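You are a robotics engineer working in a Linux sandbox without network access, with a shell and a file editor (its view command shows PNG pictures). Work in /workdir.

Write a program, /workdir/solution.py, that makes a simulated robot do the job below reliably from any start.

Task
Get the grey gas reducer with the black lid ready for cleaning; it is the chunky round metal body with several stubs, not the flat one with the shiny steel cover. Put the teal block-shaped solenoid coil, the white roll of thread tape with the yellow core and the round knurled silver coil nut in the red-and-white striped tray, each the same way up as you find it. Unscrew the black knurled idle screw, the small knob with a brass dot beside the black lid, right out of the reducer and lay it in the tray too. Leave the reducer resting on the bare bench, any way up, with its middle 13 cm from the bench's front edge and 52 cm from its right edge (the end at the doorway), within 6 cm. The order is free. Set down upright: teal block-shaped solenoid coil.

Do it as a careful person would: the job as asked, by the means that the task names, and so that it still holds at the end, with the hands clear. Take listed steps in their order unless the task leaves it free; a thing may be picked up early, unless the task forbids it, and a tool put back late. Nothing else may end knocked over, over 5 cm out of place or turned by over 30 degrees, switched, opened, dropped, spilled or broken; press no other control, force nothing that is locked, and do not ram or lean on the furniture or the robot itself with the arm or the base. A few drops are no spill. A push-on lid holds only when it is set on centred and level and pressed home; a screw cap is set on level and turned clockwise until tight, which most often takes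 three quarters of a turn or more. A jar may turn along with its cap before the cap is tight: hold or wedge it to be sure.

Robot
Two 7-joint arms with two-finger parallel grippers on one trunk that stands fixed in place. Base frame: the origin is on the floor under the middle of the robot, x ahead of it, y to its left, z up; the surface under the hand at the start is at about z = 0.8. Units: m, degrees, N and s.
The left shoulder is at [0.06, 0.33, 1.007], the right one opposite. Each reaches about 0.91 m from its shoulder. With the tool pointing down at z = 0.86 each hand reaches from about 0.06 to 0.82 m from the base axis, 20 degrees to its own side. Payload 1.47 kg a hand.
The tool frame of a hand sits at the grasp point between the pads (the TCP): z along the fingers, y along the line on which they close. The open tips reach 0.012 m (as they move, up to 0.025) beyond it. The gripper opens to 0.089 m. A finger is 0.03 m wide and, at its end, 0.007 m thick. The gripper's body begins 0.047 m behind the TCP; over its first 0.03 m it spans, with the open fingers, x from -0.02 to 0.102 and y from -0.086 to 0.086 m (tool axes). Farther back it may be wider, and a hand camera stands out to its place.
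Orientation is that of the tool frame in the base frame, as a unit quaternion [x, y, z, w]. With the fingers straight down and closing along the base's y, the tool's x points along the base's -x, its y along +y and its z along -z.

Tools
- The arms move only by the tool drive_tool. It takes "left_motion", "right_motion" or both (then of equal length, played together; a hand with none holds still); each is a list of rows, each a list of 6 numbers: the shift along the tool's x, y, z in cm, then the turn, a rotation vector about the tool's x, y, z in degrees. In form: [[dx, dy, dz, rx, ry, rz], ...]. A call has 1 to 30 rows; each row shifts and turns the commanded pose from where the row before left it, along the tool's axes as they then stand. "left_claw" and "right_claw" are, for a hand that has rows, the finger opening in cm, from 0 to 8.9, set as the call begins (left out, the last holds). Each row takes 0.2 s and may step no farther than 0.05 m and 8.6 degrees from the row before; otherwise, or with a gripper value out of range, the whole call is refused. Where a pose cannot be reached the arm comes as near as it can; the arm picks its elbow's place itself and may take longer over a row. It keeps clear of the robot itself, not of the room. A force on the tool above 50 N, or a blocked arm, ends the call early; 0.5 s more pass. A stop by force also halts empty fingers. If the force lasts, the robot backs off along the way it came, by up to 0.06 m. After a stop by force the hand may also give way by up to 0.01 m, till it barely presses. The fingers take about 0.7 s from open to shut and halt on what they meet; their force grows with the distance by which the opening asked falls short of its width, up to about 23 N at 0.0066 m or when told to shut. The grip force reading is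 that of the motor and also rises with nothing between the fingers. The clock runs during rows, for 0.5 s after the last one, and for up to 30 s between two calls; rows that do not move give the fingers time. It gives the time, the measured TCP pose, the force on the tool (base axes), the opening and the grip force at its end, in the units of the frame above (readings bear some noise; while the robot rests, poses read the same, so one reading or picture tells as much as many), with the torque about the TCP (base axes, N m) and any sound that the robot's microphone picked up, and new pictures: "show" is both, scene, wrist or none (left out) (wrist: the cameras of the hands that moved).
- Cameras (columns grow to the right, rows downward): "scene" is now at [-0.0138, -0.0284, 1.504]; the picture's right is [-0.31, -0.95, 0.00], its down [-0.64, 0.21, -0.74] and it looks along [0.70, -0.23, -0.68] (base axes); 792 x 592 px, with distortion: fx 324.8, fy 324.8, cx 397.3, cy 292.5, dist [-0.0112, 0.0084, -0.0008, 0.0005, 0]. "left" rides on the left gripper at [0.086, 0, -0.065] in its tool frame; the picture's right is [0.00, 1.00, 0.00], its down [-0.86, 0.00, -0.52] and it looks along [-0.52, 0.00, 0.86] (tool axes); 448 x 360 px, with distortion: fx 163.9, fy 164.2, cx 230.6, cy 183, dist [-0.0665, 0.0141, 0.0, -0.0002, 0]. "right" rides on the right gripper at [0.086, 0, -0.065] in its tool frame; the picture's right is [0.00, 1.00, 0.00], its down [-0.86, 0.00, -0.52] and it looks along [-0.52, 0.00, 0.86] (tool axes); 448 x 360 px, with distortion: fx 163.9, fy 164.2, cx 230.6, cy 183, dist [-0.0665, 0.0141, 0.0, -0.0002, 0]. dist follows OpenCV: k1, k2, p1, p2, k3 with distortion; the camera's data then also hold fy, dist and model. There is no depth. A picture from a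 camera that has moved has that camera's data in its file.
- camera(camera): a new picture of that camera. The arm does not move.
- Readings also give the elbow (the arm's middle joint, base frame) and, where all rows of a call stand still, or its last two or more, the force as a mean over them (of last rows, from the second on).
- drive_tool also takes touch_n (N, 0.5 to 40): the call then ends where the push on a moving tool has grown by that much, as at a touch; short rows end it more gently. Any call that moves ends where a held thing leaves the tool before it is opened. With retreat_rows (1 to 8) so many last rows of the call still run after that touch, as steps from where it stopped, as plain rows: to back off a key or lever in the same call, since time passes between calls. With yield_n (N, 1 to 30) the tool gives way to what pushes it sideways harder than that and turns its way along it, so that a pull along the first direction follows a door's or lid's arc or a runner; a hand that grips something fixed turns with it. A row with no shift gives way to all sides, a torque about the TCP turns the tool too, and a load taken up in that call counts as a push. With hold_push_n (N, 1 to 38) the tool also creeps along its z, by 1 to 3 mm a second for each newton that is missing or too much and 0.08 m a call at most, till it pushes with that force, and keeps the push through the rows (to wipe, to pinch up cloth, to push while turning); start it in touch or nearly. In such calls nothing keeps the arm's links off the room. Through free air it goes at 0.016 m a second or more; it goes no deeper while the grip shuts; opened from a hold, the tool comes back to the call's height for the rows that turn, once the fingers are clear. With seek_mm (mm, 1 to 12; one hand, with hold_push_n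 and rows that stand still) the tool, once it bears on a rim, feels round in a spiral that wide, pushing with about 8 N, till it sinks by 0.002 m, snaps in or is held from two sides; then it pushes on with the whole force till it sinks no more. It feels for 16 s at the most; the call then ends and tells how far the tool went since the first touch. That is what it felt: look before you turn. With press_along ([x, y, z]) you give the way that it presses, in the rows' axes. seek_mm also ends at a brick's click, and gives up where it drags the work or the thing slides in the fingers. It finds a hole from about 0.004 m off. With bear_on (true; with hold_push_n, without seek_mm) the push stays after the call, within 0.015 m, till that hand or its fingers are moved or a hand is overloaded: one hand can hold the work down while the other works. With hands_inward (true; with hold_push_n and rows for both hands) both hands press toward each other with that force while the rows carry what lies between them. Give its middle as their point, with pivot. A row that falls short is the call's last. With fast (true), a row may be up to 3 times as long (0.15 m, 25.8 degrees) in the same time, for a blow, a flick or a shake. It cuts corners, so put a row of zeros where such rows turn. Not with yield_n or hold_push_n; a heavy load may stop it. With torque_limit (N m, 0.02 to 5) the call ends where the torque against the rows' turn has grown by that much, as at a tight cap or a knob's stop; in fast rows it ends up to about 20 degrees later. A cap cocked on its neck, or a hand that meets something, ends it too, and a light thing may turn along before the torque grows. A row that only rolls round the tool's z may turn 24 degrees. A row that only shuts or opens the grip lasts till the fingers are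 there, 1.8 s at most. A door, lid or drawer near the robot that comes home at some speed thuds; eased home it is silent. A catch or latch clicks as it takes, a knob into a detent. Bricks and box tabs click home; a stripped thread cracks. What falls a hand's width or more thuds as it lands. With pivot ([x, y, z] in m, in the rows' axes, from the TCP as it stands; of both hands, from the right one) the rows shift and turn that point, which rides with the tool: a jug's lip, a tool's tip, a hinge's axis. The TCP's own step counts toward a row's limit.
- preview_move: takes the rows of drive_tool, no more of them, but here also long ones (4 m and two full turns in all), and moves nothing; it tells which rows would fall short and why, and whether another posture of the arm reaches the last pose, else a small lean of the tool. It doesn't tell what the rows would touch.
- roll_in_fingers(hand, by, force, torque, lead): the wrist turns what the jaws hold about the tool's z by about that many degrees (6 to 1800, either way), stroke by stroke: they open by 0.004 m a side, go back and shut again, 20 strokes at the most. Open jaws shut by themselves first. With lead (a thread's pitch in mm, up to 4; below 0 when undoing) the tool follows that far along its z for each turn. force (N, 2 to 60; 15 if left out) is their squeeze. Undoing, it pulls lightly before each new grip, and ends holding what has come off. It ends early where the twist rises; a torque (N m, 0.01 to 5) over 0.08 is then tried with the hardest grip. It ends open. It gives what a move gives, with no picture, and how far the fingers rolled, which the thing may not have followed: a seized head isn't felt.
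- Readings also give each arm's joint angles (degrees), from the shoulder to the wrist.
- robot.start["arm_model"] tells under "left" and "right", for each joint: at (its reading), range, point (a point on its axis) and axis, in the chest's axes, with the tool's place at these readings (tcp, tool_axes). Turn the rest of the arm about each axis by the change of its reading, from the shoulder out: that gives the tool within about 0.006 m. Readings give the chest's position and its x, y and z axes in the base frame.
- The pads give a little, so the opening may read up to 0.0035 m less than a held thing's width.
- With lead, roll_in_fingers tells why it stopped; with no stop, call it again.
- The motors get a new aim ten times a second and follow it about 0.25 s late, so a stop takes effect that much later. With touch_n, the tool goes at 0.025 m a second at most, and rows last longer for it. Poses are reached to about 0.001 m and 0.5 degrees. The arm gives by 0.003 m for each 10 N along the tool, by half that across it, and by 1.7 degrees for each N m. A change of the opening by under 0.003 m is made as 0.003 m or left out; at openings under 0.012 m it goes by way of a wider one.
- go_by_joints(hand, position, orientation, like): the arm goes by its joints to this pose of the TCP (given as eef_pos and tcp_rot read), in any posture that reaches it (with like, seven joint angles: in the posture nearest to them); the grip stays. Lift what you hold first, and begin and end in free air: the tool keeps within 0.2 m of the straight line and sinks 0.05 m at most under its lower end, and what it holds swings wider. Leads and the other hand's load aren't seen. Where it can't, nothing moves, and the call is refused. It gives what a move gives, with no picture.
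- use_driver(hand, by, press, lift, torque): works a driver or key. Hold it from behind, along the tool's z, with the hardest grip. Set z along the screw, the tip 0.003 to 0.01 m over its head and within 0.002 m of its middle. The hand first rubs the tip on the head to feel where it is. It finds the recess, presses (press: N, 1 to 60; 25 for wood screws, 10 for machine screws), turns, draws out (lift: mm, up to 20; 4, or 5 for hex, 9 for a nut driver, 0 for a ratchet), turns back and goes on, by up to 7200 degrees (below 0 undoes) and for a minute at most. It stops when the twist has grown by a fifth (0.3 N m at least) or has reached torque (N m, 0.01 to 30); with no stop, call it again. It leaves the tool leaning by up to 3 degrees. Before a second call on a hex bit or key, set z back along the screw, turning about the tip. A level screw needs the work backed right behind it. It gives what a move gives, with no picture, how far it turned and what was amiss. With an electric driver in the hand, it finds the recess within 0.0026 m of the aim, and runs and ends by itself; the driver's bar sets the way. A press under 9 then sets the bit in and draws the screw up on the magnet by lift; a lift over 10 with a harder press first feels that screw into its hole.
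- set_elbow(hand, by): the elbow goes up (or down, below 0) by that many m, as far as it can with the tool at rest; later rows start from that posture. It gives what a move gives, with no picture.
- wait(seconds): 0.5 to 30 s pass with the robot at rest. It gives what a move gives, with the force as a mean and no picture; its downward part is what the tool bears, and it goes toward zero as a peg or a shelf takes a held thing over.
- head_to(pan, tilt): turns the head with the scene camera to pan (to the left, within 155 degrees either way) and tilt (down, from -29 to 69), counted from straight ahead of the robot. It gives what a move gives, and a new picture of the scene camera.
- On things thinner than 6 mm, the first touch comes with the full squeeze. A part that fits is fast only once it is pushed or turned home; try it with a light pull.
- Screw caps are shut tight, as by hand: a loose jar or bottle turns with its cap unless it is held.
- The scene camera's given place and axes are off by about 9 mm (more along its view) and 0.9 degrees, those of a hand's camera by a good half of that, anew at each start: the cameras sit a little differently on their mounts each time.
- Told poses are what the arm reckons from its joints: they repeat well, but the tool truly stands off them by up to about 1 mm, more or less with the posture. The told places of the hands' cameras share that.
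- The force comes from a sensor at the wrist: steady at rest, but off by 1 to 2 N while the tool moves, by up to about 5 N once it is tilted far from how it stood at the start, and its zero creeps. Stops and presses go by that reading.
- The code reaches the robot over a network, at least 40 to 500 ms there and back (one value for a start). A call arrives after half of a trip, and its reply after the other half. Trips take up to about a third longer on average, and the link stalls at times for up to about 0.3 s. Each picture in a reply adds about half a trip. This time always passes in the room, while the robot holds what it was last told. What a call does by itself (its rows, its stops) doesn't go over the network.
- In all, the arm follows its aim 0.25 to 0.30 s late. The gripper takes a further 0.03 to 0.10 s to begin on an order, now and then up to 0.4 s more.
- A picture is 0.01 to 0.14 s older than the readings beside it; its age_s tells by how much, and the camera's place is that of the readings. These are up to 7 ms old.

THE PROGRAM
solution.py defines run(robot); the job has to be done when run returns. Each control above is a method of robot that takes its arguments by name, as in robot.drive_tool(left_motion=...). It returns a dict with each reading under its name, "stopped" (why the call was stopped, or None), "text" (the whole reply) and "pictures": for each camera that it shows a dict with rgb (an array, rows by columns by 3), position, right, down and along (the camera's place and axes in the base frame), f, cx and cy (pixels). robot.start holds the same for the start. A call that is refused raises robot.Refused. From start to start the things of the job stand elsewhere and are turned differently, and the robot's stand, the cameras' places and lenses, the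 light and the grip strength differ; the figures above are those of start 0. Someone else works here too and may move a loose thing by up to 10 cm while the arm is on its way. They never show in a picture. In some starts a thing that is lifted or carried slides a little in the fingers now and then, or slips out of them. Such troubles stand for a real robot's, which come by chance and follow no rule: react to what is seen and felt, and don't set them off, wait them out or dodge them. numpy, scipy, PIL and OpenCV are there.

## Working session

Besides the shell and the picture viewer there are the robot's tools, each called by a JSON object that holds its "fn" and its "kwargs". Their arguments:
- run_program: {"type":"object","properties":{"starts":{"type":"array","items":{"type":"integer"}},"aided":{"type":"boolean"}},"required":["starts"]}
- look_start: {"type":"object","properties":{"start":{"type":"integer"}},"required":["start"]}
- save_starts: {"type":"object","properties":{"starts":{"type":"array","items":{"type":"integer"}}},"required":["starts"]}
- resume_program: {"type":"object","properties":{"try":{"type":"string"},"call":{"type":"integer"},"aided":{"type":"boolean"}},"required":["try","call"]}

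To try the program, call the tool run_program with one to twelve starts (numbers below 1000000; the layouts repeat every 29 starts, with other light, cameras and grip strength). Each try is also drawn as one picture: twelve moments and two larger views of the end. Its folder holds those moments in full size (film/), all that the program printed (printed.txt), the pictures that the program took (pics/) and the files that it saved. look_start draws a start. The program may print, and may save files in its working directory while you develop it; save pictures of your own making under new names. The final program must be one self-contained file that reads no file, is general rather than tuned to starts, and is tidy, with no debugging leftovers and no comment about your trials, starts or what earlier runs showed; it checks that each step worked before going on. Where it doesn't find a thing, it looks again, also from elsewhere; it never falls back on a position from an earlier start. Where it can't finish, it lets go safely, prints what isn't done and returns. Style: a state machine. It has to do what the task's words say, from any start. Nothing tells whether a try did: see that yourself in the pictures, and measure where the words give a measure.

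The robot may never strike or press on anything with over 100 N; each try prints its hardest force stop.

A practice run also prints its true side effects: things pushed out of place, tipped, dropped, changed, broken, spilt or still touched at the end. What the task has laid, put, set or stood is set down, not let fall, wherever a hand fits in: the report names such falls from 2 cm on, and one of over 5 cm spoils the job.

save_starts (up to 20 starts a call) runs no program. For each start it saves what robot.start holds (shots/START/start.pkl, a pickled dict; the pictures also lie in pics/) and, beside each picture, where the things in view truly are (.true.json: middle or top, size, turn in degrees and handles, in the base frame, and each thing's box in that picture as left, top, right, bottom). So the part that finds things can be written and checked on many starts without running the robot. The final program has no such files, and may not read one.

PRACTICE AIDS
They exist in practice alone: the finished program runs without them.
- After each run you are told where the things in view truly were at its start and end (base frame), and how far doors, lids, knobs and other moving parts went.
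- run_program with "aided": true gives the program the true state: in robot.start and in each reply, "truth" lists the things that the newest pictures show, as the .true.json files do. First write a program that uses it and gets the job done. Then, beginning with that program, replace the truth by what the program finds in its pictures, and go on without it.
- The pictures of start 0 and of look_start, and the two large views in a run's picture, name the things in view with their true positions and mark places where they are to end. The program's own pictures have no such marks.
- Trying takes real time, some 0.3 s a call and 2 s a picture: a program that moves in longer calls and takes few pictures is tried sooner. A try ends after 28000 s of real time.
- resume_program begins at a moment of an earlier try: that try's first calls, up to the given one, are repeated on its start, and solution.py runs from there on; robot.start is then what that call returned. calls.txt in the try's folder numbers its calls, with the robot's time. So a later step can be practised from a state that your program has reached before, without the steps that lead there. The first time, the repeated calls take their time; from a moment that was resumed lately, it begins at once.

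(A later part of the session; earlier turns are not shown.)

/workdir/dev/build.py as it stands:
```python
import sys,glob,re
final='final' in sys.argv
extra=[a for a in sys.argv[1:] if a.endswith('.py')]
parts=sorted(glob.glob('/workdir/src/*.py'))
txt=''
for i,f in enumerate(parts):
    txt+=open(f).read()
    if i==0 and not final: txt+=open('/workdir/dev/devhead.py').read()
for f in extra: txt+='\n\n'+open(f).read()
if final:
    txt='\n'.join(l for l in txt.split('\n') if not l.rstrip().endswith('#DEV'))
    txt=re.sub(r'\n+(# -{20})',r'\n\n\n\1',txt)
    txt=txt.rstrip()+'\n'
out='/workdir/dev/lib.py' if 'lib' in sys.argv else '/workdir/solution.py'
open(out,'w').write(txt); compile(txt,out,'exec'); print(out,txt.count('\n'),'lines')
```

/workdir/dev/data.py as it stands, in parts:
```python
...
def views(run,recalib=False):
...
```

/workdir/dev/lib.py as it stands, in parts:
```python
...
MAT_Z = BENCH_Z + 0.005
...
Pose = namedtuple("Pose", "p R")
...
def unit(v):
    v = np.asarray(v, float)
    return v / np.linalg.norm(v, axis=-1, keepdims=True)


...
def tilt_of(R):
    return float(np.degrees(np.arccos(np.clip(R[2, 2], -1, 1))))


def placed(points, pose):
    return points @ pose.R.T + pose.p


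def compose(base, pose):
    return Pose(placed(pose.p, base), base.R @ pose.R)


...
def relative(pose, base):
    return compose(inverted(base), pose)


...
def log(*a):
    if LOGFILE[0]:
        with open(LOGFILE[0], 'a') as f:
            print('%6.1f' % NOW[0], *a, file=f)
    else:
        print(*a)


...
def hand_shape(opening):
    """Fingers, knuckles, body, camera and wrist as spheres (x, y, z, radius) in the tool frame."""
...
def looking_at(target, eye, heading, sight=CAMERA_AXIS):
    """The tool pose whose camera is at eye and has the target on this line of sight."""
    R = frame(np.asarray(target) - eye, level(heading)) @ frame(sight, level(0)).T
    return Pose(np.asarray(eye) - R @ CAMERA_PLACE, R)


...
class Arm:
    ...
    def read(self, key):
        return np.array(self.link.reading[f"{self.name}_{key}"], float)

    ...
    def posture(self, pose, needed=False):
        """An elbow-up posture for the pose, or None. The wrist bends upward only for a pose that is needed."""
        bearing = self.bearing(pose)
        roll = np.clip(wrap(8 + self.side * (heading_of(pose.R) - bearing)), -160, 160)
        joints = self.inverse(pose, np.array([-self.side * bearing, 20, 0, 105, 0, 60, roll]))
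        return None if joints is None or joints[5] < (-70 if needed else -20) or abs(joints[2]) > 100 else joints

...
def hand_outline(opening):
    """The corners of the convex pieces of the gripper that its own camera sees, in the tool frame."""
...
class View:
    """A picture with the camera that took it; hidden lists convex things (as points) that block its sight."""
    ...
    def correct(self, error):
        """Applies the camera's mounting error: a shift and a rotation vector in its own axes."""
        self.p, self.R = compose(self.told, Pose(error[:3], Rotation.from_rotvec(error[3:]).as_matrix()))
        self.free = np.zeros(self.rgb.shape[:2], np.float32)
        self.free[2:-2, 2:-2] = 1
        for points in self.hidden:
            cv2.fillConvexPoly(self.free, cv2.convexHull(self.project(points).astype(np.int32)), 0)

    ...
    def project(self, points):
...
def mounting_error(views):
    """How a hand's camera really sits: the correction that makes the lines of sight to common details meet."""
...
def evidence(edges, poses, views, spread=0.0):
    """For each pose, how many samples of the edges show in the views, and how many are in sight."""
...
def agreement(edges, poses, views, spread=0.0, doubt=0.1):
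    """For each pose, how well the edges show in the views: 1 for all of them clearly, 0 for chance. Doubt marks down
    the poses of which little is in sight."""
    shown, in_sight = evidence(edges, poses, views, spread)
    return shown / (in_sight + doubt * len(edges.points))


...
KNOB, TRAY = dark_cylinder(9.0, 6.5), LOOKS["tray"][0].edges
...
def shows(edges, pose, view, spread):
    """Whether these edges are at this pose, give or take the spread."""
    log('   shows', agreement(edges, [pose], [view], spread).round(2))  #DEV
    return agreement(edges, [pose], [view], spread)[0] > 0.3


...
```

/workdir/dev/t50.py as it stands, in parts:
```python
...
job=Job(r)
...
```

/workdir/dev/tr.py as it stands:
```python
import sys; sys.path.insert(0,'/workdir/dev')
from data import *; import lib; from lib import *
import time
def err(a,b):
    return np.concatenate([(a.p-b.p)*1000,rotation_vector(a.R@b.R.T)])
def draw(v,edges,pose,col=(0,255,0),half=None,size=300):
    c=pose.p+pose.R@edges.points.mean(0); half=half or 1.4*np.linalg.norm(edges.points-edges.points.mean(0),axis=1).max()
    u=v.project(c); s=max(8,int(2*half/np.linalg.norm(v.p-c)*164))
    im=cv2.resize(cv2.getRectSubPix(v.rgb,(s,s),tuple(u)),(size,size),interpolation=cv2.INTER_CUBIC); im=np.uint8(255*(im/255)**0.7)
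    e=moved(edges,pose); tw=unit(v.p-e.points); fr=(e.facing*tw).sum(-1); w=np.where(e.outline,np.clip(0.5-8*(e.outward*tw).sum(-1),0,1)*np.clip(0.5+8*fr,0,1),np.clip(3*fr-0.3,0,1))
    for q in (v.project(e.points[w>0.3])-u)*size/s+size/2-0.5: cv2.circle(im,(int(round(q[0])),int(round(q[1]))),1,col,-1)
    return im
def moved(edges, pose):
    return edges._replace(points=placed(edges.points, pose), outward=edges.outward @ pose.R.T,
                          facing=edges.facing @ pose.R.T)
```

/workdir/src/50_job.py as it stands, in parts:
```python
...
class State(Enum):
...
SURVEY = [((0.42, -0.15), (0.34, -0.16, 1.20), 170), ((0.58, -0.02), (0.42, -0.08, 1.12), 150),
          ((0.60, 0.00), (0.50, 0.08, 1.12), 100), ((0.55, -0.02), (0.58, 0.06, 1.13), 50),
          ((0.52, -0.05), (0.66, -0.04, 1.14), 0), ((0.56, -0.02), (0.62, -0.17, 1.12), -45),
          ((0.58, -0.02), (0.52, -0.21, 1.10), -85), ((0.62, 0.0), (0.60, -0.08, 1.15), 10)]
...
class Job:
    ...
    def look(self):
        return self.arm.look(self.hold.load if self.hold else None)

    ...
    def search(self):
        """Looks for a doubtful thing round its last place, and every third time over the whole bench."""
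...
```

```bash
cd /workdir/dev && cat > t59.py <<'EOF'
from t50 import *
np.set_printoptions(suppress=True,linewidth=200,precision=2)
rs=views('054_start200'); pic=rs[0]['pic']; v0=rs[0]['v']; cam=relative(v0.told,rs[0]['pose'])
def mkview(pose):
    c=compose(pose,cam); p=dict(pic); p.update(position=c.p,right=c.R[:,0],down=c.R[:,1],along=c.R[:,2])
    return View(p,[placed(q,pose) for q in hand_outline(0.089)])
rng=np.random.default_rng(0)
P=np.vstack([np.c_[rng.uniform(0.35,0.85,200),rng.uniform(-0.35,0.3,200),np.full(200,0.805)],np.c_[rng.uniform(0.7,1.0,150),rng.uniform(-0.35,0.4,150),rng.uniform(0.8,0.9,150)]])
def trial(survey,seed):
    rng=np.random.default_rng(seed)
    vs=[mkview(looking_at((*t,MAT_Z),e,h)) for t,e,h in survey]
    true=[]
    for v in vs:
        c=compose(v.told,Pose(rng.normal(0,0.0004,3),Rotation.from_rotvec(rng.normal(0,0.0005,3)).as_matrix()))
        q=(P-c.p)@c.R; px=v.project(P).round().astype(int); ok=(q[:,2]>0)&(px[:,0]>5)&(px[:,0]<442)&(px[:,1]>5)&(px[:,1]<354)
        ok[ok]=v.free[px[ok,1],px[ok,0]]>0
        r=q/q[:,2:]; r[:,:2]+=rng.normal(0,0.35/164,(len(P),2)); true.append((c,r,ok))
    M=[]
    for (a,(ca,ra,oa)),(b,(cb,rb,ob)) in itertools.combinations(zip(vs,true),2):
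        ang=np.degrees(np.arccos((unit(P-ca.p)*unit(P-cb.p)).sum(1)))
        ok=oa&ob&(rng.random(len(P))<0.45*np.exp(-(ang/25)**2))
        if ok.any(): M.append((a.told,b.told,ra[ok],rb[ok]))
    lib.matched_directions=lambda views: M
    e=lib.mounting_error(vs)
    # the error of a triangulated point
    Q=np.array([0.62,0.0,0.82]); A=np.zeros((3,3)); B=np.zeros(3)
    for v in vs:
        d=(Q-v.told.p)@v.told.R; v.correct(e); d=unit(v.R@d); N=np.eye(3)-np.outer(d,d); A+=N; B+=N@v.p
    return np.r_[e*[1000,1000,1000,57.3,57.3,57.3],(np.linalg.solve(A,B)-Q)*1000,sum(len(m[2]) for m in M)]
S=SURVEY
cands={'now':S,
 'A':S+[((0.58,-0.02),(0.45,-0.05,1.14),0)],
 'B':S+[((0.58,-0.02),(0.45,-0.05,1.14),0),((0.58,-0.02),(0.52,-0.18,1.13),80)],
 'C':S+[((0.58,-0.02),(0.45,-0.05,1.14),0),((0.58,-0.02),(0.52,0.06,1.13),-60)],
 'D':S+[((0.58,-0.02),(0.48,-0.05,1.14),-10),((0.58,-0.02),(0.52,0.04,1.13),-60),((0.58,-0.02),(0.54,-0.18,1.13),80)],
 'E':S+[((0.58,-0.02),(0.52,0.04,1.13),-60),((0.58,-0.02),(0.54,-0.18,1.13),80)],
}
def one(k):
    R=np.array([trial(cands[k],s) for s in range(24)])
    ok=[[a.posture(looking_at(np.array([1,-a.side,1])*(*t,MAT_Z),np.array([1,-a.side,1])*e,-a.side*h)) is not None for a in (job.right,job.left)] for t,e,h in cands[k][8:]]
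    return k,np.sqrt((R**2).mean(0)),ok
if __name__=='__main__':
    for o in mp.Pool(2).imap(one,cands): print(*o,flush=True)
EOF
time python3 t59.py
```

```text
now [   0.29    0.85    1.13    0.05    0.04    0.11    0.56    0.39    1.51 1107.3 ] []
A [   0.3     0.48    1.26    0.04    0.03    0.1     0.35    0.22    0.67 1605.93] [[True, True]]
B [   0.25    0.36    1.12    0.04    0.03    0.08    0.26    0.2     0.45 2146.39] [[True, True], [True, True]]
C [   0.27    0.31    1.16    0.04    0.03    0.09    0.25    0.16    0.44 2108.64] [[True, True], [True, True]]
D [   0.22    0.3     1.25    0.03    0.02    0.07    0.24    0.14    0.36 2713.81] [[True, True], [True, True], [True, True]]
E [   0.24    0.35    1.1     0.04    0.03    0.08    0.22    0.16    0.42 2015.74] [[True, True], [True, True]]
real	0m43.872s
user	1m24.120s
sys	0m1.416s
```

```bash
cd /workdir && diff -rq src old/src_053; cd dev && cat > t60.py <<'EOF'
from t50 import *
np.set_printoptions(suppress=True,linewidth=200,precision=3)
S=SURVEY[:7]+[((0.58,-0.02),(0.52,0.03,1.15),-60),SURVEY[7],((0.58,-0.02),(0.54,-0.17,1.15),80)]
for a in (job.right,job.left):
    for t,e,h in S:
        m=np.array([1,-a.side,1]); p=looking_at(m*(*t,MAT_Z),m*e,-a.side*h); j=a.posture(p)
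        hs=hand_shape(0.089)
        print(a.name,h,p.p,'lean %.0f'%(180-tilt_of(p.R)),'lowest %.3f'%(placed(hs[:,:3],p)[:,2]-hs[:,3]).min(),None if j is None else j.round())
EOF
python3 t60.py; grep -n "SURVEY" ../src/*.py; grep -n "\[:8\]\|>=6" data.py
```

```text
Files src/35_looks.py and old/src_053/35_looks.py differ
Files src/50_job.py and old/src_053/50_job.py differ
right 170 [ 0.398 -0.165  1.109] lean 20 lowest 1.091 [  15.   -6.    2.   99.   13.  103. -152.]
right 150 [ 0.495 -0.086  1.043] lean 26 lowest 1.011 [  12.   -3.    6.  113.   28.   65. -145.]
right 100 [0.533 0.018 1.038] lean 21 lowest 1.011 [ 31.   7.   3. 104.   9.  50. -73.]
right 50 [0.546 0.007 1.043] lean 18 lowest 1.024 [ 34.   8.   1. 101.  -0.  53. -16.]
right 0 [ 0.585 -0.042  1.063] lean 9 lowest 1.048 [32. 19. -1. 79. -6. 76. 32.]
right -45 [ 0.575 -0.104  1.047] lean 13 lowest 1.025 [ 24.   6.  -0. 100.  -2.  61.  71.]
right -85 [ 0.529 -0.123  1.037] lean 15 lowest 1.013 [ 27.  -4.  -1. 114.  -6.  57. 114.]
right -60 [0.518 0.05  1.044] lean 43 lowest 1.023 [ 61.  35.  -9.  65. -36.  96. 116.]
right 10 [ 0.566 -0.064  1.049] lean 38 lowest 1.022 [ 29.  -5.  -1. 126.  -4.  21.  25.]
right 80 [ 0.545 -0.166  1.042] lean 55 lowest 1.023 [ -11.   -2.   10.  121.   63.   66. -113.]
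left 170 [0.398 0.165 1.109] lean 20 lowest 1.091 [  15.   -6.    2.   99.   13.  103. -152.]
left 150 [0.495 0.086 1.043] lean 26 lowest 1.011 [  12.   -3.    6.  113.   28.   65. -145.]
left 100 [ 0.533 -0.018  1.038] lean 21 lowest 1.011 [ 31.   7.   3. 104.   9.  50. -73.]
left 50 [ 0.546 -0.007  1.043] lean 18 lowest 1.024 [ 34.   8.   1. 101.  -0.  53. -16.]
left 0 [0.585 0.042 1.063] lean 9 lowest 1.048 [32. 19. -1. 79. -6. 76. 32.]
left -45 [0.575 0.104 1.047] lean 13 lowest 1.025 [ 24.   6.  -0. 100.  -2.  61.  71.]
left -85 [0.529 0.123 1.037] lean 15 lowest 1.013 [ 27.  -4.  -1. 114.  -6.  57. 114.]
left -60 [ 0.518 -0.05   1.044] lean 43 lowest 1.023 [ 61.  35.  -9.  65. -36.  96. 116.]
left 10 [0.566 0.064 1.049] lean 38 lowest 1.022 [ 29.  -5.  -1. 126.  -4.  21.  25.]
left 80 [0.545 0.166 1.042] lean 55 lowest 1.023 [ -12.   -2.   10.  121.   63.   66. -113.]
../src/50_job.py:6:    SURVEY = auto()
../src/50_job.py:29:SURVEY = [((0.42, -0.15), (0.34, -0.16, 1.20), 170), ((0.58, -0.02), (0.42, -0.08, 1.12), 150),
../src/50_job.py:50:        state = State.SURVEY
../src/50_job.py:128:        for target, eye, heading in SURVEY:
../src/50_job.py:196:            return State.SURVEY if self.counts["surveys"] < 4 else State.FINISH
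34:            vs=[r['v'] for r in recs if r['cam']==h][:8]
35:            if len(vs)>=6: err[h]=lib.mounting_error(vs)
```

```bash
cd /workdir && python3 - <<'EOF'
import sys
sys.path.insert(0,'dev'); from sub import sub
sub('50','''SURVEY = [((0.42, -0.15), (0.34, -0.16, 1.20), 170), ((0.58, -0.02), (0.42, -0.08, 1.12), 150),
          ((0.60, 0.00), (0.50, 0.08, 1.12), 100), ((0.55, -0.02), (0.58, 0.06, 1.13), 50),
          ((0.52, -0.05), (0.66, -0.04, 1.14), 0), ((0.56, -0.02), (0.62, -0.17, 1.12), -45),
          ((0.58, -0.02), (0.52, -0.21, 1.10), -85), ((0.62, 0.0), (0.60, -0.08, 1.15), 10)]
''','''# Some headings point into the round and some out of it, or a shift of the camera would pass for a change of scale.
SURVEY = [((0.42, -0.15), (0.34, -0.16, 1.20), 170), ((0.58, -0.02), (0.42, -0.08, 1.12), 150),
          ((0.58, -0.02), (0.54, -0.17, 1.15), 80), ((0.60, 0.00), (0.50, 0.08, 1.12), 100),
          ((0.55, -0.02), (0.58, 0.06, 1.13), 50), ((0.52, -0.05), (0.66, -0.04, 1.14), 0),
          ((0.56, -0.02), (0.62, -0.17, 1.12), -45), ((0.58, -0.02), (0.52, -0.21, 1.10), -85),
          ((0.58, -0.02), (0.52, 0.03, 1.15), -60), ((0.62, 0.00), (0.60, -0.08, 1.15), 10)]
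''')
sub('35','''def shows(edges, pose, view, spread):
    """Whether these edges are at this pose, give or take the spread."""
    log('   shows', agreement(edges, [pose], [view], spread).round(2))  #DEV
    return agreement(edges, [pose], [view], spread)[0] > 0.3
''','''def is_missing(edges, pose, view, spread):
    """Whether the view has this pose well in sight and the edges are not there, give or take the spread."""
    (shown,), (in_sight,) = evidence(edges, [pose], [view], spread)
    log('   shows %.2f of %.0f' % (shown / max(in_sight, 1), in_sight))  #DEV
    return in_sight > 0.15 * len(edges.points) and shown < 0.37 * in_sight
''')
sub('50','''self.tries["screw"] % 2 and not shows(KNOB, knob, self.look(), 0.003):  # every other try goes by touch''','''self.tries["screw"] % 2 and is_missing(KNOB, knob, self.look(), 0.003):  # every other try goes by touch''')
sub('50','''        if on_bench or self.counts["tray missed"] > 5 or shows(TRAY, self.known["tray"], self.look(), 0.004):
            return State.SET_DOWN
        self.counts["tray missed"] += 1
        self.doubtful.add("tray")
        return State.CHOOSE
''','''        may_check = not on_bench and self.counts["tray missed", hold.name] < 2
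        if may_check and is_missing(TRAY, self.known["tray"], self.look(), 0.004):
            self.counts["tray missed", hold.name] += 1
            self.doubtful.add("tray")
            return State.CHOOSE
        return State.SET_DOWN
''')
EOF
sed -i "s/vs=\[r\['v'\] for r in recs if r\['cam'\]==h\]\[:8\]/vs=[r['v'] for r in recs if r['cam']==h and 'overview' in r['chain']][:(10 if run[:3]>='055' else 8)]/" dev/data.py
python3 dev/build.py lib; python3 dev/build.py; grep -n "shows(" src/*.py
```

```text
/workdir/dev/lib.py 1707 lines
/workdir/solution.py 1707 lines
```

{"fn": "run_program", "kwargs": {"starts": [200,35,208,26,30,202,34,37,107,27,207,23], "aided": true}}

```text
start 200: the program ran to its end; ended at 602 s after 341 calls; force stops 0; side effects: none; picture: runs/055_start200/film.png
truly, at the start (base frame, m): teal solenoid coil middle [0.645, -0.002, 0.825], turned -125.0 degrees; striped card tray top [0.46, -0.07, 0.802], turned -90.0 degrees; thread tape spool middle [0.626, 0.142, 0.813], turned 171.0 degrees; knurled coil nut middle [0.705, -0.06, 0.811], turned -90.0 degrees; black-lidded gas reducer middle [0.783, 0.082, 0.857], turned 168.0 degrees; bench front strip top [0.46, 0.28, 0.8], turned -90.0 degrees; striped card tray middle [0.46, -0.07, 0.81], turned -90.0 degrees; black knurled idle screw middle [0.707, 0.069, 0.912], turned 168.0 degrees; hex key middle [0.625, -0.131, 0.807], turned -88.0 degrees
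truly, at the end (base frame, m): teal solenoid coil middle [0.463, -0.12, 0.824], turned 179.0 degrees; striped card tray top [0.46, -0.07, 0.802], turned -90.0 degrees; thread tape spool middle [0.463, -0.069, 0.812], turned -171.0 degrees; knurled coil nut middle [0.45, -0.015, 0.81], turned -91.0 degrees; black-lidded gas reducer middle [0.462, 0.17, 0.852], turned -177.0 degrees; bench front strip top [0.46, 0.28, 0.8], turned -90.0 degrees; cotton waste wad middle [0.672, 0.758, 0.82]
truly, parts that move: pliers jaw turns from 0 (shut) to 32 (open) degrees: 0 at the start, 0 to 0 on the way, 0 at the end

start 35: the program ran to its end; ended at 606 s after 327 calls; force stops 0; side effects: none; picture: runs/055_start35/film.png
truly, at the start (base frame, m): teal solenoid coil middle [0.545, -0.102, 0.825], turned -125.0 degrees; striped card tray top [0.36, -0.17, 0.802], turned -90.0 degrees; thread tape spool middle [0.524, 0.076, 0.813], turned 95.0 degrees; knurled coil nut middle [0.605, -0.16, 0.811], turned -90.0 degrees; black-lidded gas reducer middle [0.683, -0.018, 0.857], turned 168.0 degrees; bench front strip top [0.36, 0.18, 0.8], turned -90.0 degrees; striped card tray middle [0.36, -0.17, 0.81], turned -90.0 degrees; black knurled idle screw middle [0.607, -0.031, 0.912], turned 168.0 degrees; hex key middle [0.525, -0.231, 0.807], turned -88.0 degrees; green screwdriver middle [0.562, -0.316, 0.817], turned -107.0 degrees; 19 mm spanner middle [0.655, -0.288, 0.809], turned -87.0 degrees
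truly, at the end (base frame, m): teal solenoid coil middle [0.363, -0.219, 0.824], turned 180.0 degrees; striped card tray top [0.36, -0.17, 0.802], turned -90.0 degrees; thread tape spool middle [0.362, -0.168, 0.812], turned 96.0 degrees; knurled coil nut middle [0.349, -0.114, 0.81], turned -88.0 degrees; black-lidded gas reducer middle [0.363, 0.072, 0.852], turned -177.0 degrees; bench front strip top [0.36, 0.18, 0.8], turned -90.0 degrees; cotton waste wad middle [0.572, 0.658, 0.82]; probe rod middle [0.734, 0.675, 0.806], slid to -0.0 (shut -0.085, open 0.0); blue jar lid middle [0.705, -0.412, 0.813], turned -90.0 degrees
truly, parts that move: probe rod slides from -85 (shut) to 0 (open) mm: -0 at the start, -0 to -0 on the way, -0 at the end; pliers jaw turns from 0 (shut) to 32 (open) degrees: 0 at the start, 0 to 0 on the way, 0 at the end

start 208: the program ran to its end; ended at 601 s after 330 calls; force stops 0; side effects: none; picture: runs/055_start208/film.png
truly, at the start (base frame, m): teal solenoid coil middle [0.595, -0.102, 0.825], turned -125.0 degrees; striped card tray top [0.41, -0.17, 0.802], turned -90.0 degrees; thread tape spool middle [0.571, 0.049, 0.813], turned -84.0 degrees; knurled coil nut middle [0.655, -0.16, 0.811], turned -90.0 degrees; black-lidded gas reducer middle [0.733, -0.018, 0.857], turned 168.0 degrees; bench front strip top [0.41, 0.18, 0.8], turned -90.0 degrees; striped card tray middle [0.41, -0.17, 0.81], turned -90.0 degrees; black knurled idle screw middle [0.657, -0.031, 0.912], turned 168.0 degrees; hex key middle [0.575, -0.231, 0.807], turned -88.0 degrees; green screwdriver middle [0.612, -0.316, 0.817], turned -107.0 degrees
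truly, at the end (base frame, m): teal solenoid coil middle [0.412, -0.217, 0.824], turned 180.0 degrees; striped card tray top [0.41, -0.17, 0.802], turned -90.0 degrees; thread tape spool middle [0.412, -0.168, 0.812], turned -54.0 degrees; knurled coil nut middle [0.399, -0.114, 0.81], turned -91.0 degrees; black-lidded gas reducer middle [0.409, 0.071, 0.852], turned -177.0 degrees; bench front strip top [0.41, 0.18, 0.8], turned -90.0 degrees; cotton waste wad middle [0.622, 0.658, 0.82]
truly, parts that move: pliers jaw turns from 0 (shut) to 32 (open) degrees: 0 at the start, 0 to 0 on the way, 0 at the end

start 26: the program ran to its end; ended at 667 s after 355 calls; force stops 0; side effects: none; picture: runs/055_start26/film.png
truly, at the start (base frame, m): teal solenoid coil middle [0.645, -0.002, 0.825], turned -125.0 degrees; striped card tray top [0.46, -0.07, 0.802], turned -90.0 degrees; thread tape spool middle [0.626, 0.142, 0.813], turned 171.0 degrees; knurled coil nut middle [0.705, -0.06, 0.811], turned -90.0 degrees; black-lidded gas reducer middle [0.783, 0.082, 0.857], turned 168.0 degrees; bench front strip top [0.46, 0.28, 0.8], turned -90.0 degrees; striped card tray middle [0.46, -0.07, 0.81], turned -90.0 degrees; hex key middle [0.625, -0.131, 0.807], turned -88.0 degrees
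truly, at the end (base frame, m): teal solenoid coil middle [0.464, -0.114, 0.824], turned 180.0 degrees; striped card tray top [0.46, -0.07, 0.802], turned -90.0 degrees; thread tape spool middle [0.464, -0.068, 0.812], turned -66.0 degrees; knurled coil nut middle [0.449, -0.017, 0.81], turned 60.0 degrees; black-lidded gas reducer middle [0.468, 0.17, 0.852], turned 176.0 degrees; bench front strip top [0.46, 0.28, 0.8], turned -90.0 degrees; cotton waste wad middle [0.672, 0.758, 0.82]
truly, parts that move: pliers jaw turns from 0 (shut) to 32 (open) degrees: 0 at the start, 0 to 0 on the way, 0 at the end

start 30: the program ran to its end; ended at 679 s after 330 calls; force stops 0; side effects: none; picture: runs/055_start30/film.png
truly, at the start (base frame, m): teal solenoid coil middle [0.645, -0.002, 0.825], turned -125.0 degrees; striped card tray top [0.46, -0.07, 0.802], turned -90.0 degrees; thread tape spool middle [0.62, 0.134, 0.813], turned -114.0 degrees; knurled coil nut middle [0.705, -0.06, 0.811], turned -90.0 degrees; black-lidded gas reducer middle [0.783, 0.082, 0.857], turned 168.0 degrees; bench front strip top [0.46, 0.28, 0.8], turned -90.0 degrees; striped card tray middle [0.46, -0.07, 0.81], turned -90.0 degrees; black knurled idle screw middle [0.707, 0.069, 0.912], turned 168.0 degrees; hex key middle [0.625, -0.131, 0.807], turned -88.0 degrees
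truly, at the end (base frame, m): teal solenoid coil middle [0.462, -0.12, 0.824], turned -180.0 degrees; striped card tray top [0.46, -0.07, 0.802], turned -90.0 degrees; thread tape spool middle [0.462, -0.07, 0.812], turned 7.0 degrees; knurled coil nut middle [0.448, -0.013, 0.81], turned -90.0 degrees; black-lidded gas reducer middle [0.46, 0.173, 0.852], turned -177.0 degrees; bench front strip top [0.46, 0.28, 0.8], turned -90.0 degrees; cotton waste wad middle [0.672, 0.758, 0.82]
truly, parts that move: pliers jaw turns from 0 (shut) to 32 (open) degrees: 0 at the start, 0 to 0 on the way, 0 at the end

start 202: the program ran to its end; ended at 634 s after 337 calls; force stops 0; side effects: none; picture: runs/055_start202/film.png
truly, at the start (base frame, m): teal solenoid coil middle [0.595, -0.052, 0.825], turned -125.0 degrees; striped card tray top [0.41, -0.12, 0.802], turned -90.0 degrees; thread tape spool middle [0.582, 0.117, 0.813], turned -180.0 degrees; knurled coil nut middle [0.655, -0.11, 0.811], turned -90.0 degrees; black-lidded gas reducer middle [0.733, 0.032, 0.857], turned 168.0 degrees; bench front strip top [0.41, 0.23, 0.8], turned -90.0 degrees; striped card tray middle [0.41, -0.12, 0.81], turned -90.0 degrees; hex key middle [0.575, -0.181, 0.807], turned -88.0 degrees; black knurled idle screw middle [0.657, 0.019, 0.912], turned 168.0 degrees; green screwdriver middle [0.612, -0.266, 0.817], turned -107.0 degrees
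truly, at the end (base frame, m): teal solenoid coil middle [0.414, -0.169, 0.824], turned -180.0 degrees; striped card tray top [0.41, -0.12, 0.802], turned -90.0 degrees; thread tape spool middle [0.414, -0.119, 0.812], turned -154.0 degrees; knurled coil nut middle [0.4, -0.062, 0.81], turned -104.0 degrees; black-lidded gas reducer middle [0.413, 0.12, 0.852], turned -178.0 degrees; bench front strip top [0.41, 0.23, 0.8], turned -90.0 degrees; cotton waste wad middle [0.622, 0.708, 0.82]
truly, parts that move: pliers jaw turns from 0 (shut) to 32 (open) degrees: 0 at the start, 0 to 0 on the way, 0 at the end

start 34: the program ran to its end; ended at 654 s after 330 calls; force stops 0; side effects: none; picture: runs/055_start34/film.png
truly, at the start (base frame, m): teal solenoid coil middle [0.595, -0.102, 0.825], turned -125.0 degrees; striped card tray top [0.41, -0.17, 0.802], turned -90.0 degrees; thread tape spool middle [0.571, 0.049, 0.813], turned -84.0 degrees; knurled coil nut middle [0.655, -0.16, 0.811], turned -90.0 degrees; black-lidded gas reducer middle [0.733, -0.018, 0.857], turned 168.0 degrees; bench front strip top [0.41, 0.18, 0.8], turned -90.0 degrees; striped card tray middle [0.41, -0.17, 0.81], turned -90.0 degrees; black knurled idle screw middle [0.657, -0.031, 0.912], turned 168.0 degrees; hex key middle [0.575, -0.231, 0.807], turned -88.0 degrees; green screwdriver middle [0.612, -0.316, 0.817], turned -107.0 degrees
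truly, at the end (base frame, m): teal solenoid coil middle [0.413, -0.219, 0.824], turned 179.0 degrees; striped card tray top [0.41, -0.17, 0.802], turned -90.0 degrees; thread tape spool middle [0.412, -0.168, 0.812], turned -54.0 degrees; knurled coil nut middle [0.399, -0.114, 0.81], turned -90.0 degrees; black-lidded gas reducer middle [0.412, 0.071, 0.852], turned -177.0 degrees; bench front strip top [0.41, 0.18, 0.8], turned -90.0 degrees; cotton waste wad middle [0.622, 0.658, 0.82]
truly, parts that move: pliers jaw turns from 0 (shut) to 32 (open) degrees: 0 at the start, 0 to 0 on the way, 0 at the end

start 37: the program ran to its end; ended at 652 s after 335 calls; force stops 0; side effects: none; picture: runs/055_start37/film.png
truly, at the start (base frame, m): teal solenoid coil middle [0.595, -0.052, 0.825], turned -125.0 degrees; striped card tray top [0.41, -0.12, 0.802], turned -90.0 degrees; thread tape spool middle [0.57, 0.055, 0.813], turned -15.0 degrees; knurled coil nut middle [0.655, -0.11, 0.811], turned -90.0 degrees; black-lidded gas reducer middle [0.733, 0.032, 0.857], turned 168.0 degrees; bench front strip top [0.41, 0.23, 0.8], turned -90.0 degrees; striped card tray middle [0.41, -0.12, 0.81], turned -90.0 degrees; black knurled idle screw middle [0.657, 0.019, 0.912], turned 168.0 degrees; hex key middle [0.575, -0.181, 0.807], turned -88.0 degrees; green screwdriver middle [0.612, -0.266, 0.817], turned -107.0 degrees
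truly, at the end (base frame, m): teal solenoid coil middle [0.414, -0.168, 0.824], turned 180.0 degrees; striped card tray top [0.41, -0.12, 0.802], turned -90.0 degrees; thread tape spool middle [0.413, -0.119, 0.812], turned -19.0 degrees; knurled coil nut middle [0.398, -0.064, 0.81], turned -90.0 degrees; black-lidded gas reducer middle [0.412, 0.124, 0.852], turned -177.0 degrees; bench front strip top [0.41, 0.23, 0.8], turned -90.0 degrees; cotton waste wad middle [0.622, 0.708, 0.82]
truly, parts that move: pliers jaw turns from 0 (shut) to 32 (open) degrees: 0 at the start, 0 to 0 on the way, 0 at the end

start 107: the program ran to its end; ended at 772 s after 396 calls; force stops 0; side effects: none; picture: runs/055_start107/film.png
truly, at the start (base frame, m): teal solenoid coil middle [0.595, -0.002, 0.825], turned -125.0 degrees; striped card tray top [0.41, -0.07, 0.802], turned -90.0 degrees; thread tape spool middle [0.579, 0.087, 0.813], turned 108.0 degrees; knurled coil nut middle [0.655, -0.06, 0.811], turned -90.0 degrees; black-lidded gas reducer middle [0.733, 0.082, 0.857], turned 168.0 degrees; bench front strip top [0.41, 0.28, 0.8], turned -90.0 degrees; striped card tray middle [0.41, -0.07, 0.81], turned -90.0 degrees; hex key middle [0.575, -0.131, 0.807], turned -88.0 degrees; green screwdriver middle [0.612, -0.216, 0.817], turned -107.0 degrees; black knurled idle screw middle [0.657, 0.069, 0.912], turned 168.0 degrees
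truly, at the end (base frame, m): teal solenoid coil middle [0.413, -0.115, 0.824], turned 180.0 degrees; striped card tray top [0.41, -0.07, 0.802], turned -90.0 degrees; thread tape spool middle [0.413, -0.069, 0.812], turned 122.0 degrees; knurled coil nut middle [0.399, -0.012, 0.81], turned -90.0 degrees; black-lidded gas reducer middle [0.409, 0.171, 0.852], turned -177.0 degrees; bench front strip top [0.41, 0.28, 0.8], turned -90.0 degrees; cotton waste wad middle [0.622, 0.758, 0.82]; floral cloth middle [0.718, 0.428, 0.804], its own corners [[0.534, 0.634, 0.801], [0.549, 0.22, 0.801], [0.893, 0.22, 0.801], [0.877, 0.644, 0.801]], 84% lying open
truly, parts that move: pliers jaw turns from 0 (shut) to 32 (open) degrees: 0 at the start, 0 to 0 on the way, 0 at the end

start 27: the program ran to its end; ended at 687 s after 344 calls; force stops 0; side effects: none; picture: runs/055_start27/film.png
truly, at the start (base frame, m): teal solenoid coil middle [0.595, -0.052, 0.825], turned -125.0 degrees; striped card tray top [0.41, -0.12, 0.802], turned -90.0 degrees; thread tape spool middle [0.569, 0.125, 0.813], turned 106.0 degrees; knurled coil nut middle [0.655, -0.11, 0.811], turned -90.0 degrees; black-lidded gas reducer middle [0.733, 0.032, 0.857], turned 168.0 degrees; bench front strip top [0.41, 0.23, 0.8], turned -90.0 degrees; black knurled idle screw middle [0.657, 0.019, 0.912], turned 168.0 degrees; striped card tray middle [0.41, -0.12, 0.81], turned -90.0 degrees; hex key middle [0.575, -0.181, 0.807], turned -88.0 degrees
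truly, at the end (base frame, m): teal solenoid coil middle [0.412, -0.169, 0.824], turned 180.0 degrees; striped card tray top [0.41, -0.12, 0.802], turned -90.0 degrees; thread tape spool middle [0.412, -0.121, 0.812], turned 109.0 degrees; knurled coil nut middle [0.398, -0.061, 0.81], turned -73.0 degrees; black-lidded gas reducer middle [0.414, 0.121, 0.852], turned -177.0 degrees; bench front strip top [0.41, 0.23, 0.8], turned -90.0 degrees; cotton waste wad middle [0.622, 0.708, 0.82]
truly, parts that move: pliers jaw turns from 0 (shut) to 32 (open) degrees: 0 at the start, 0 to 0 on the way, 0 at the end

start 207: the program ran to its end; ended at 592 s after 322 calls; force stops 0; side effects: none; picture: runs/055_start207/film.png
truly, at the start (base frame, m): teal solenoid coil middle [0.595, -0.052, 0.825], turned -125.0 degrees; striped card tray top [0.41, -0.12, 0.802], turned -90.0 degrees; thread tape spool middle [0.567, 0.086, 0.813], turned 172.0 degrees; knurled coil nut middle [0.655, -0.11, 0.811], turned -90.0 degrees; black-lidded gas reducer middle [0.733, 0.032, 0.857], turned 168.0 degrees; bench front strip top [0.41, 0.23, 0.8], turned -90.0 degrees; striped card tray middle [0.41, -0.12, 0.81], turned -90.0 degrees; black knurled idle screw middle [0.657, 0.019, 0.912], turned 168.0 degrees; hex key middle [0.575, -0.181, 0.807], turned -88.0 degrees
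truly, at the end (base frame, m): teal solenoid coil middle [0.412, -0.17, 0.824], turned 180.0 degrees; striped card tray top [0.41, -0.12, 0.802], turned -90.0 degrees; thread tape spool middle [0.412, -0.119, 0.812], turned -168.0 degrees; knurled coil nut middle [0.399, -0.065, 0.81], turned -91.0 degrees; black-lidded gas reducer middle [0.409, 0.121, 0.852], turned -176.0 degrees; bench front strip top [0.41, 0.23, 0.8], turned -90.0 degrees; cotton waste wad middle [0.622, 0.708, 0.82]
truly, parts that move: pliers jaw turns from 0 (shut) to 32 (open) degrees: 0 at the start, 0 to 0 on the way, 0 at the end

start 23: the program ran to its end; ended at 657 s after 345 calls; force stops 0; side effects: none; picture: runs/055_start23/film.png
truly, at the start (base frame, m): teal solenoid coil middle [0.595, -0.002, 0.825], turned -125.0 degrees; striped card tray top [0.41, -0.07, 0.802], turned -90.0 degrees; thread tape spool middle [0.568, 0.103, 0.813], turned 108.0 degrees; knurled coil nut middle [0.655, -0.06, 0.811], turned -90.0 degrees; black-lidded gas reducer middle [0.733, 0.082, 0.857], turned 168.0 degrees; bench front strip top [0.41, 0.28, 0.8], turned -90.0 degrees; striped card tray middle [0.41, -0.07, 0.81], turned -90.0 degrees; hex key middle [0.575, -0.131, 0.807], turned -88.0 degrees; black knurled idle screw middle [0.657, 0.069, 0.912], turned 168.0 degrees; green screwdriver middle [0.612, -0.216, 0.817], turned -107.0 degrees; 19 mm spanner middle [0.705, -0.188, 0.809], turned -87.0 degrees
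truly, at the end (base frame, m): teal solenoid coil middle [0.413, -0.116, 0.824], turned -180.0 degrees; striped card tray top [0.41, -0.07, 0.802], turned -90.0 degrees; thread tape spool middle [0.414, -0.068, 0.812], turned 108.0 degrees; knurled coil nut middle [0.4, -0.011, 0.81], turned -92.0 degrees; black-lidded gas reducer middle [0.413, 0.171, 0.852], turned -176.0 degrees; bench front strip top [0.41, 0.28, 0.8], turned -90.0 degrees; cotton waste wad middle [0.622, 0.758, 0.82]; floral cloth middle [0.718, 0.428, 0.804], its own corners [[0.534, 0.634, 0.801], [0.549, 0.22, 0.801], [0.893, 0.22, 0.801], [0.877, 0.644, 0.801]], 84% lying open
truly, parts that move: pliers jaw turns from 0 (shut) to 32 (open) degrees: 0 at the start, 0 to 0 on the way, 0 at the end
```

```bash
cd /workdir && python3 - <<'EOF'
import glob,re,numpy as np
np.set_printoptions(suppress=True,linewidth=200)
for f in sorted(glob.glob('runs/055*/log.txt')):
    t=open(f).read()
    m=re.search(r'calib (\d+) (\d+) \[(.*?)\]',t)
    E=[np.array(e.split(),float) for e in re.findall(r'saw (?:tape|coil|nut|reducer) 10 views \S+ (?:BAD )?err \[(.*?)\]',t)[:4]]
    scr=re.findall(r'~ screw .* -> (\[.*?\]) \S+ (\d+)',t)
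    print(f.split('/')[1],m.group(1),np.mean(E,0).round(1),'shows',re.findall(r'shows (\S+ of \d+)',t),'screw',scr[-1] if scr else None)
    for l in t.split('\n'):
        if re.search('SETBACK|missed|POSTPONE|early|jump',l): print('      ',l[:130])
EOF
cat runs/055_*/printed.txt | head
```

```text
055_start107 1783 [0.3 1.  0.8] shows ['0.86 of 69', '0.81 of 37', '0.76 of 47', '0.82 of 24', '0.71 of 86'] screw ('[0.433, -0.013, 0.813]', '90')
        590.4 SETBACK the fingers did not close on the knob
        611.8 SETBACK the fingers did not close on the knob
055_start200 1057 [ 1.   0.8 -0.5] shows ['0.83 of 67', '0.70 of 36', '0.74 of 44', '0.70 of 24', '0.63 of 80'] screw ('[0.488, -0.019, 0.813]', '90')
         64.5 SETBACK stopped in row 15 (right hand): the held thing left the tool; the commanded pose is now the measured one
055_start202 1486 [ 0.4 -1.8 -0.6] shows ['0.82 of 70', '0.72 of 36', '0.75 of 44', '0.75 of 24', '0.74 of 81'] screw ('[0.438, -0.063, 0.813]', '90')
055_start207 1156 [-0.3 -1.2  0.4] shows ['0.89 of 69', '0.70 of 36', '0.79 of 44', '0.74 of 24', '0.71 of 81'] screw ('[0.438, -0.068, 0.813]', '90')
        584.2 SETBACK go_by_joints was refused: it found no way there; nothing moved
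055_start208 1682 [ 1.  -1.6 -0.4] shows ['0.47 of 69', '0.70 of 37', '0.64 of 43', '0.80 of 24', '0.58 of 82'] screw ('[0.434, -0.115, 0.813]', '90')
055_start23 1000 [-0.8 -0.4  1. ] shows ['0.87 of 69', '0.68 of 28', '0.77 of 43', '0.74 of 24', '0.70 of 80'] screw ('[0.439, -0.014, 0.813]', '90')
         89.5    missed coil 1 views rival 0.09/8 at [ 0.594 -0.002  0.826] truth [0.648, 0.009, 0.825]
055_start26 1494 [ 0.7 -0.2 -0.5] shows ['0.66 of 70', '0.70 of 37', '0.86 of 24', '0.55 of 75', '0.68 of 73'] screw ('[0.472, -0.01, 0.813]', '90')
        114.0    missed nut 1 views rival 0.04/2 at [ 0.706 -0.063  0.81 ] truth [0.715, 0.007, 0.811]
        128.7    POSTPONE nut
        520.1    POSTPONE nut
        564.8 SETBACK the reducer has slipped out
055_start27 1327 [-0.2 -1.6 -0.8] shows ['0.84 of 69', '0.71 of 36', '0.77 of 48', '0.74 of 24', '0.74 of 81'] screw ('[0.432, -0.068, 0.813]', '90')
        114.6    missed nut 1 views rival 0.07/4 at [ 0.649 -0.12   0.81 ] truth [0.713, -0.098, 0.811]
055_start30 1843 [-1.4 -2.   0.1] shows ['0.82 of 71', '0.80 of 36', '0.66 of 46', '0.82 of 24', '0.69 of 78'] screw ('[0.483, -0.02, 0.813]', '90')
055_start34 1091 [-0.  -2.1 -0.1] shows ['0.85 of 70', '0.60 of 35', '0.72 of 47', '0.62 of 24', '0.71 of 83'] screw ('[0.436, -0.115, 0.813]', '90')
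055_start35 1154 [ 0.6 -0.7 -2. ] shows ['0.83 of 71', '0.62 of 36', '0.69 of 46', '0.75 of 24', '0.55 of 80'] screw ('[0.387, -0.116, 0.813]', '90')
        111.1    early 0.3 [-0.1  0.   1. ]
055_start37 1827 [ 2.2 -0.7 -0.2] shows ['0.84 of 69', '0.71 of 36', '0.75 of 46', '0.79 of 24', '0.58 of 81'] screw ('[0.438, -0.066, 0.813]', '90')
```

```bash
cd /workdir && awk '$1>480 && $1<680' runs/055_start107/log.txt | cut -c1-190 | head -70; echo ======; tail -14 runs/055_start207/log.txt | cut -c1-220; tail -8 runs/055_start207/calls.txt | cut -c1-260
```

```text
 493.6    pull 62 0.15 [1.3 1.  1.5] 0.0185 61
 495.4    pull 62 0.3 [0.2 0.4 3.3] 0.0185 61
 503.6    pull 63 0.15 [ 4.8  0.7 -2. ] 0.0189 61
 505.3    pull 63 0.3 [ 2.9 -0.1  1.6] 0.0189 61
 514.3    pull 64 0.15 [ 4.2  0.1 -2.6] 0.0179 61
 516.1    pull 64 0.3 [ 3.  -0.2  0.4] 0.0179 61
 517.8    pull 64 0.5 [ 2.3 -0.   3.6] 0.0179 61
 525.2    stroke 64 0.0185 [ 1.2 -2.8 -0.4] 59.3 err [ 3.5  0.9 -1.8] yaw -1.8 tilt 60/60 [0.655, 0.058, 0.919]
 526.9    pull 65 0.15 [ 2.9 -0.1 -1.1] 0.0185 60
 528.7    pull 65 0.3 [2.  0.4 2.7] 0.0185 60
 537.6    pull 66 0.15 [ 1.  -0.1 -0.7] 0.0189 60
 539.3    pull 66 0.3 [1.2 0.6 0.6] 0.0189 60
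 541.1    pull 66 0.5 [-0.1  0.3  3.4] 0.0189 60
 550.0    pull 67 0.15 [2.4 1.  0.9] 0.0179 60
 551.7    pull 67 0.3 [1.8 0.8 2.1] 0.0179 60
 555.5    ~ screw [0.657, 0.056, 0.921] -53.0 60 -> [0.653, 0.056, 0.916] -46.0 66
 560.6    pull 68 0.15 [ 2.4 -0.1 -0.2] 0.0179 60
 562.3    pull 68 0.3 [ 1.3 -0.4  3. ] 0.0179 60
 571.5    pull 69 0.15 [ 1.1 -0.  -0.2] 0.0175 60
 573.2    pull 69 0.3 [ 0.1 -0.5  2.8] 0.0175 60
 582.1    pull 70 0.15 [-0.6  0.6  1.5] 0.0179 60
 583.8    pull 70 0.3 [-1.6  0.3  2.9] 0.0179 60
 587.2    ~ screw [0.657, 0.053, 0.923] 155.0 61 -> [0.657, 0.053, 0.914] 152.0 57
 588.5    ~ screw [0.657, 0.053, 0.914] 152.0 57 -> [0.621, -0.02, 0.814] -151.0 88
 590.4 SETBACK the fingers did not close on the knob
 590.4 RECOVER screw
 590.4    recover [0.6513 0.0466 0.9264] 0.0096 [ 0.   0.4 -0.6] None
 594.1 CHOOSE screw
 594.1 APPROACH_SCREW screw
 597.5    go right [0.651 0.058 0.999] err 2.3 mm 0.1 deg [ -3  38  48  81 -25  48 -98] 
 602.6    saw reducer 3 views 0.72/141 err [ 0.3 -0.3  0.2] yaw -0.0 tilt 60/61 
 609.9 UNSCREW screw
 611.8    stroke 0 0.0092 [ 0.5 -0.   0.3] 60.5 err [ 0.3 -0.3  0.2] yaw -0.0 tilt 60/61 [0.617, -0.022, 0.814]
 611.8 SETBACK the fingers did not close on the knob
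 611.8 RECOVER screw
 611.8    recover [0.6512 0.0397 0.9283] 0.0092 [ 1.6 -0.3 -0.2] None
 615.5 CHOOSE screw
 615.5 SEARCH screw
 638.7    saw screw 4 views 0.66/119 err [1.1 0.3 0.9] yaw 0.0 tilt 0/90 rival 0.44/78 at [ 0.634 -0.046  0.817]
 638.7 CHOOSE screw
 638.7 APPROACH_PART screw
 638.7    plan right [ 0.618 -0.021  0.833] heading 117 lean 0 w 0.019 open 0.039  
 642.4    saw screw 1 views 0.59/31 err [2.2 0.2 0.9] yaw 0.0 tilt 0/90 
 642.4 PICK_PART screw
 644.1    saw screw 1 views 0.57/30 err [1.9 0.6 0.9] yaw 0.0 tilt 0/90 
 650.0    width 0.0192 [ 0.16  0.41 -0.84]
 650.0 CARRY screw
 650.0    carry  foot 0.838 heading -180 slot [ 58. -12.  11.]
 654.5    ~ screw [0.618, -0.022, 0.814] -153.0 90 -> [0.433, -0.013, 0.846] -91.0 90
 654.5    shows 0.71 of 86
 654.5 SET_DOWN screw
 658.3    ~ screw [0.433, -0.013, 0.846] -91.0 90 -> [0.433, -0.013, 0.813] -91.0 90
 658.3    down True [0.2 0.5 2. ] [ 0.2  0.1 -0.5] 0.0192
 662.2    saw screw 1 views 0.58/30 err [ 3.5  1.9 -1.4] yaw 0.0 tilt 0/90 
 662.2 CHOOSE screw
 662.2 GRIP_REDUCER reducer
 670.2    saw reducer 3 views 0.68/138 err [1.2 0.4 0.8] yaw -0.3 tilt 60/61 
 672.3    saw reducer 1 views 0.57/39 err [1.5 0.1 0.8] yaw -1.1 tilt 60/61 
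 672.3    saw reducer 4 views 0.68/176 err [1.2 0.6 1.2] yaw -0.3 tilt 61/61 
 679.8    short 0.4 0.3 [ 1.6 -0.1 -0.5] [ -15.5   77.5   69.7   72.1  -15.3   30.3 -157.4]
======
 565.6 SET_DOWN reducer
 568.3    ~ reducer [0.41, 0.121, 0.872] -176.0 61 -> [0.409, 0.121, 0.853] -176.0 61
 568.3    down True [-0.5  0.4 -0.2] [-0.3 -1.7 -9.7] 0.0749
 571.8    sunk -1.3 [ 0.05  0.19 -1.21]
 573.9    saw reducer 1 views 0.50/34 err [ 1.2 -0.4  0.3] yaw -1.3 tilt 61/61 
 573.9 CHOOSE reducer
 573.9 INSPECT reducer
 578.5    unwind [-74.  20. 130. 135. -19.  34. -89.]
 584.2 SETBACK go_by_joints was refused: it found no way there; nothing moved
 584.2 RECOVER reducer
 584.2    recover [ 0.468  -0.1402  1.0656] 0.0889 [ 0.  -0.1 -0.2] None
 584.2 CHOOSE reducer
 584.2 FINISH reducer
 584.2    unwind [-101.    9.  130.  107.   -7.   79.    6.]
314 573.9 s drive_tool
315 574.1 s camera
316 578.5 s drive_tool
317 578.6 s camera
318 584.2 s drive_tool
319 585.3 s drive_tool
320 588.8 s go_by_joints
321 592.2 s drive_tool
```

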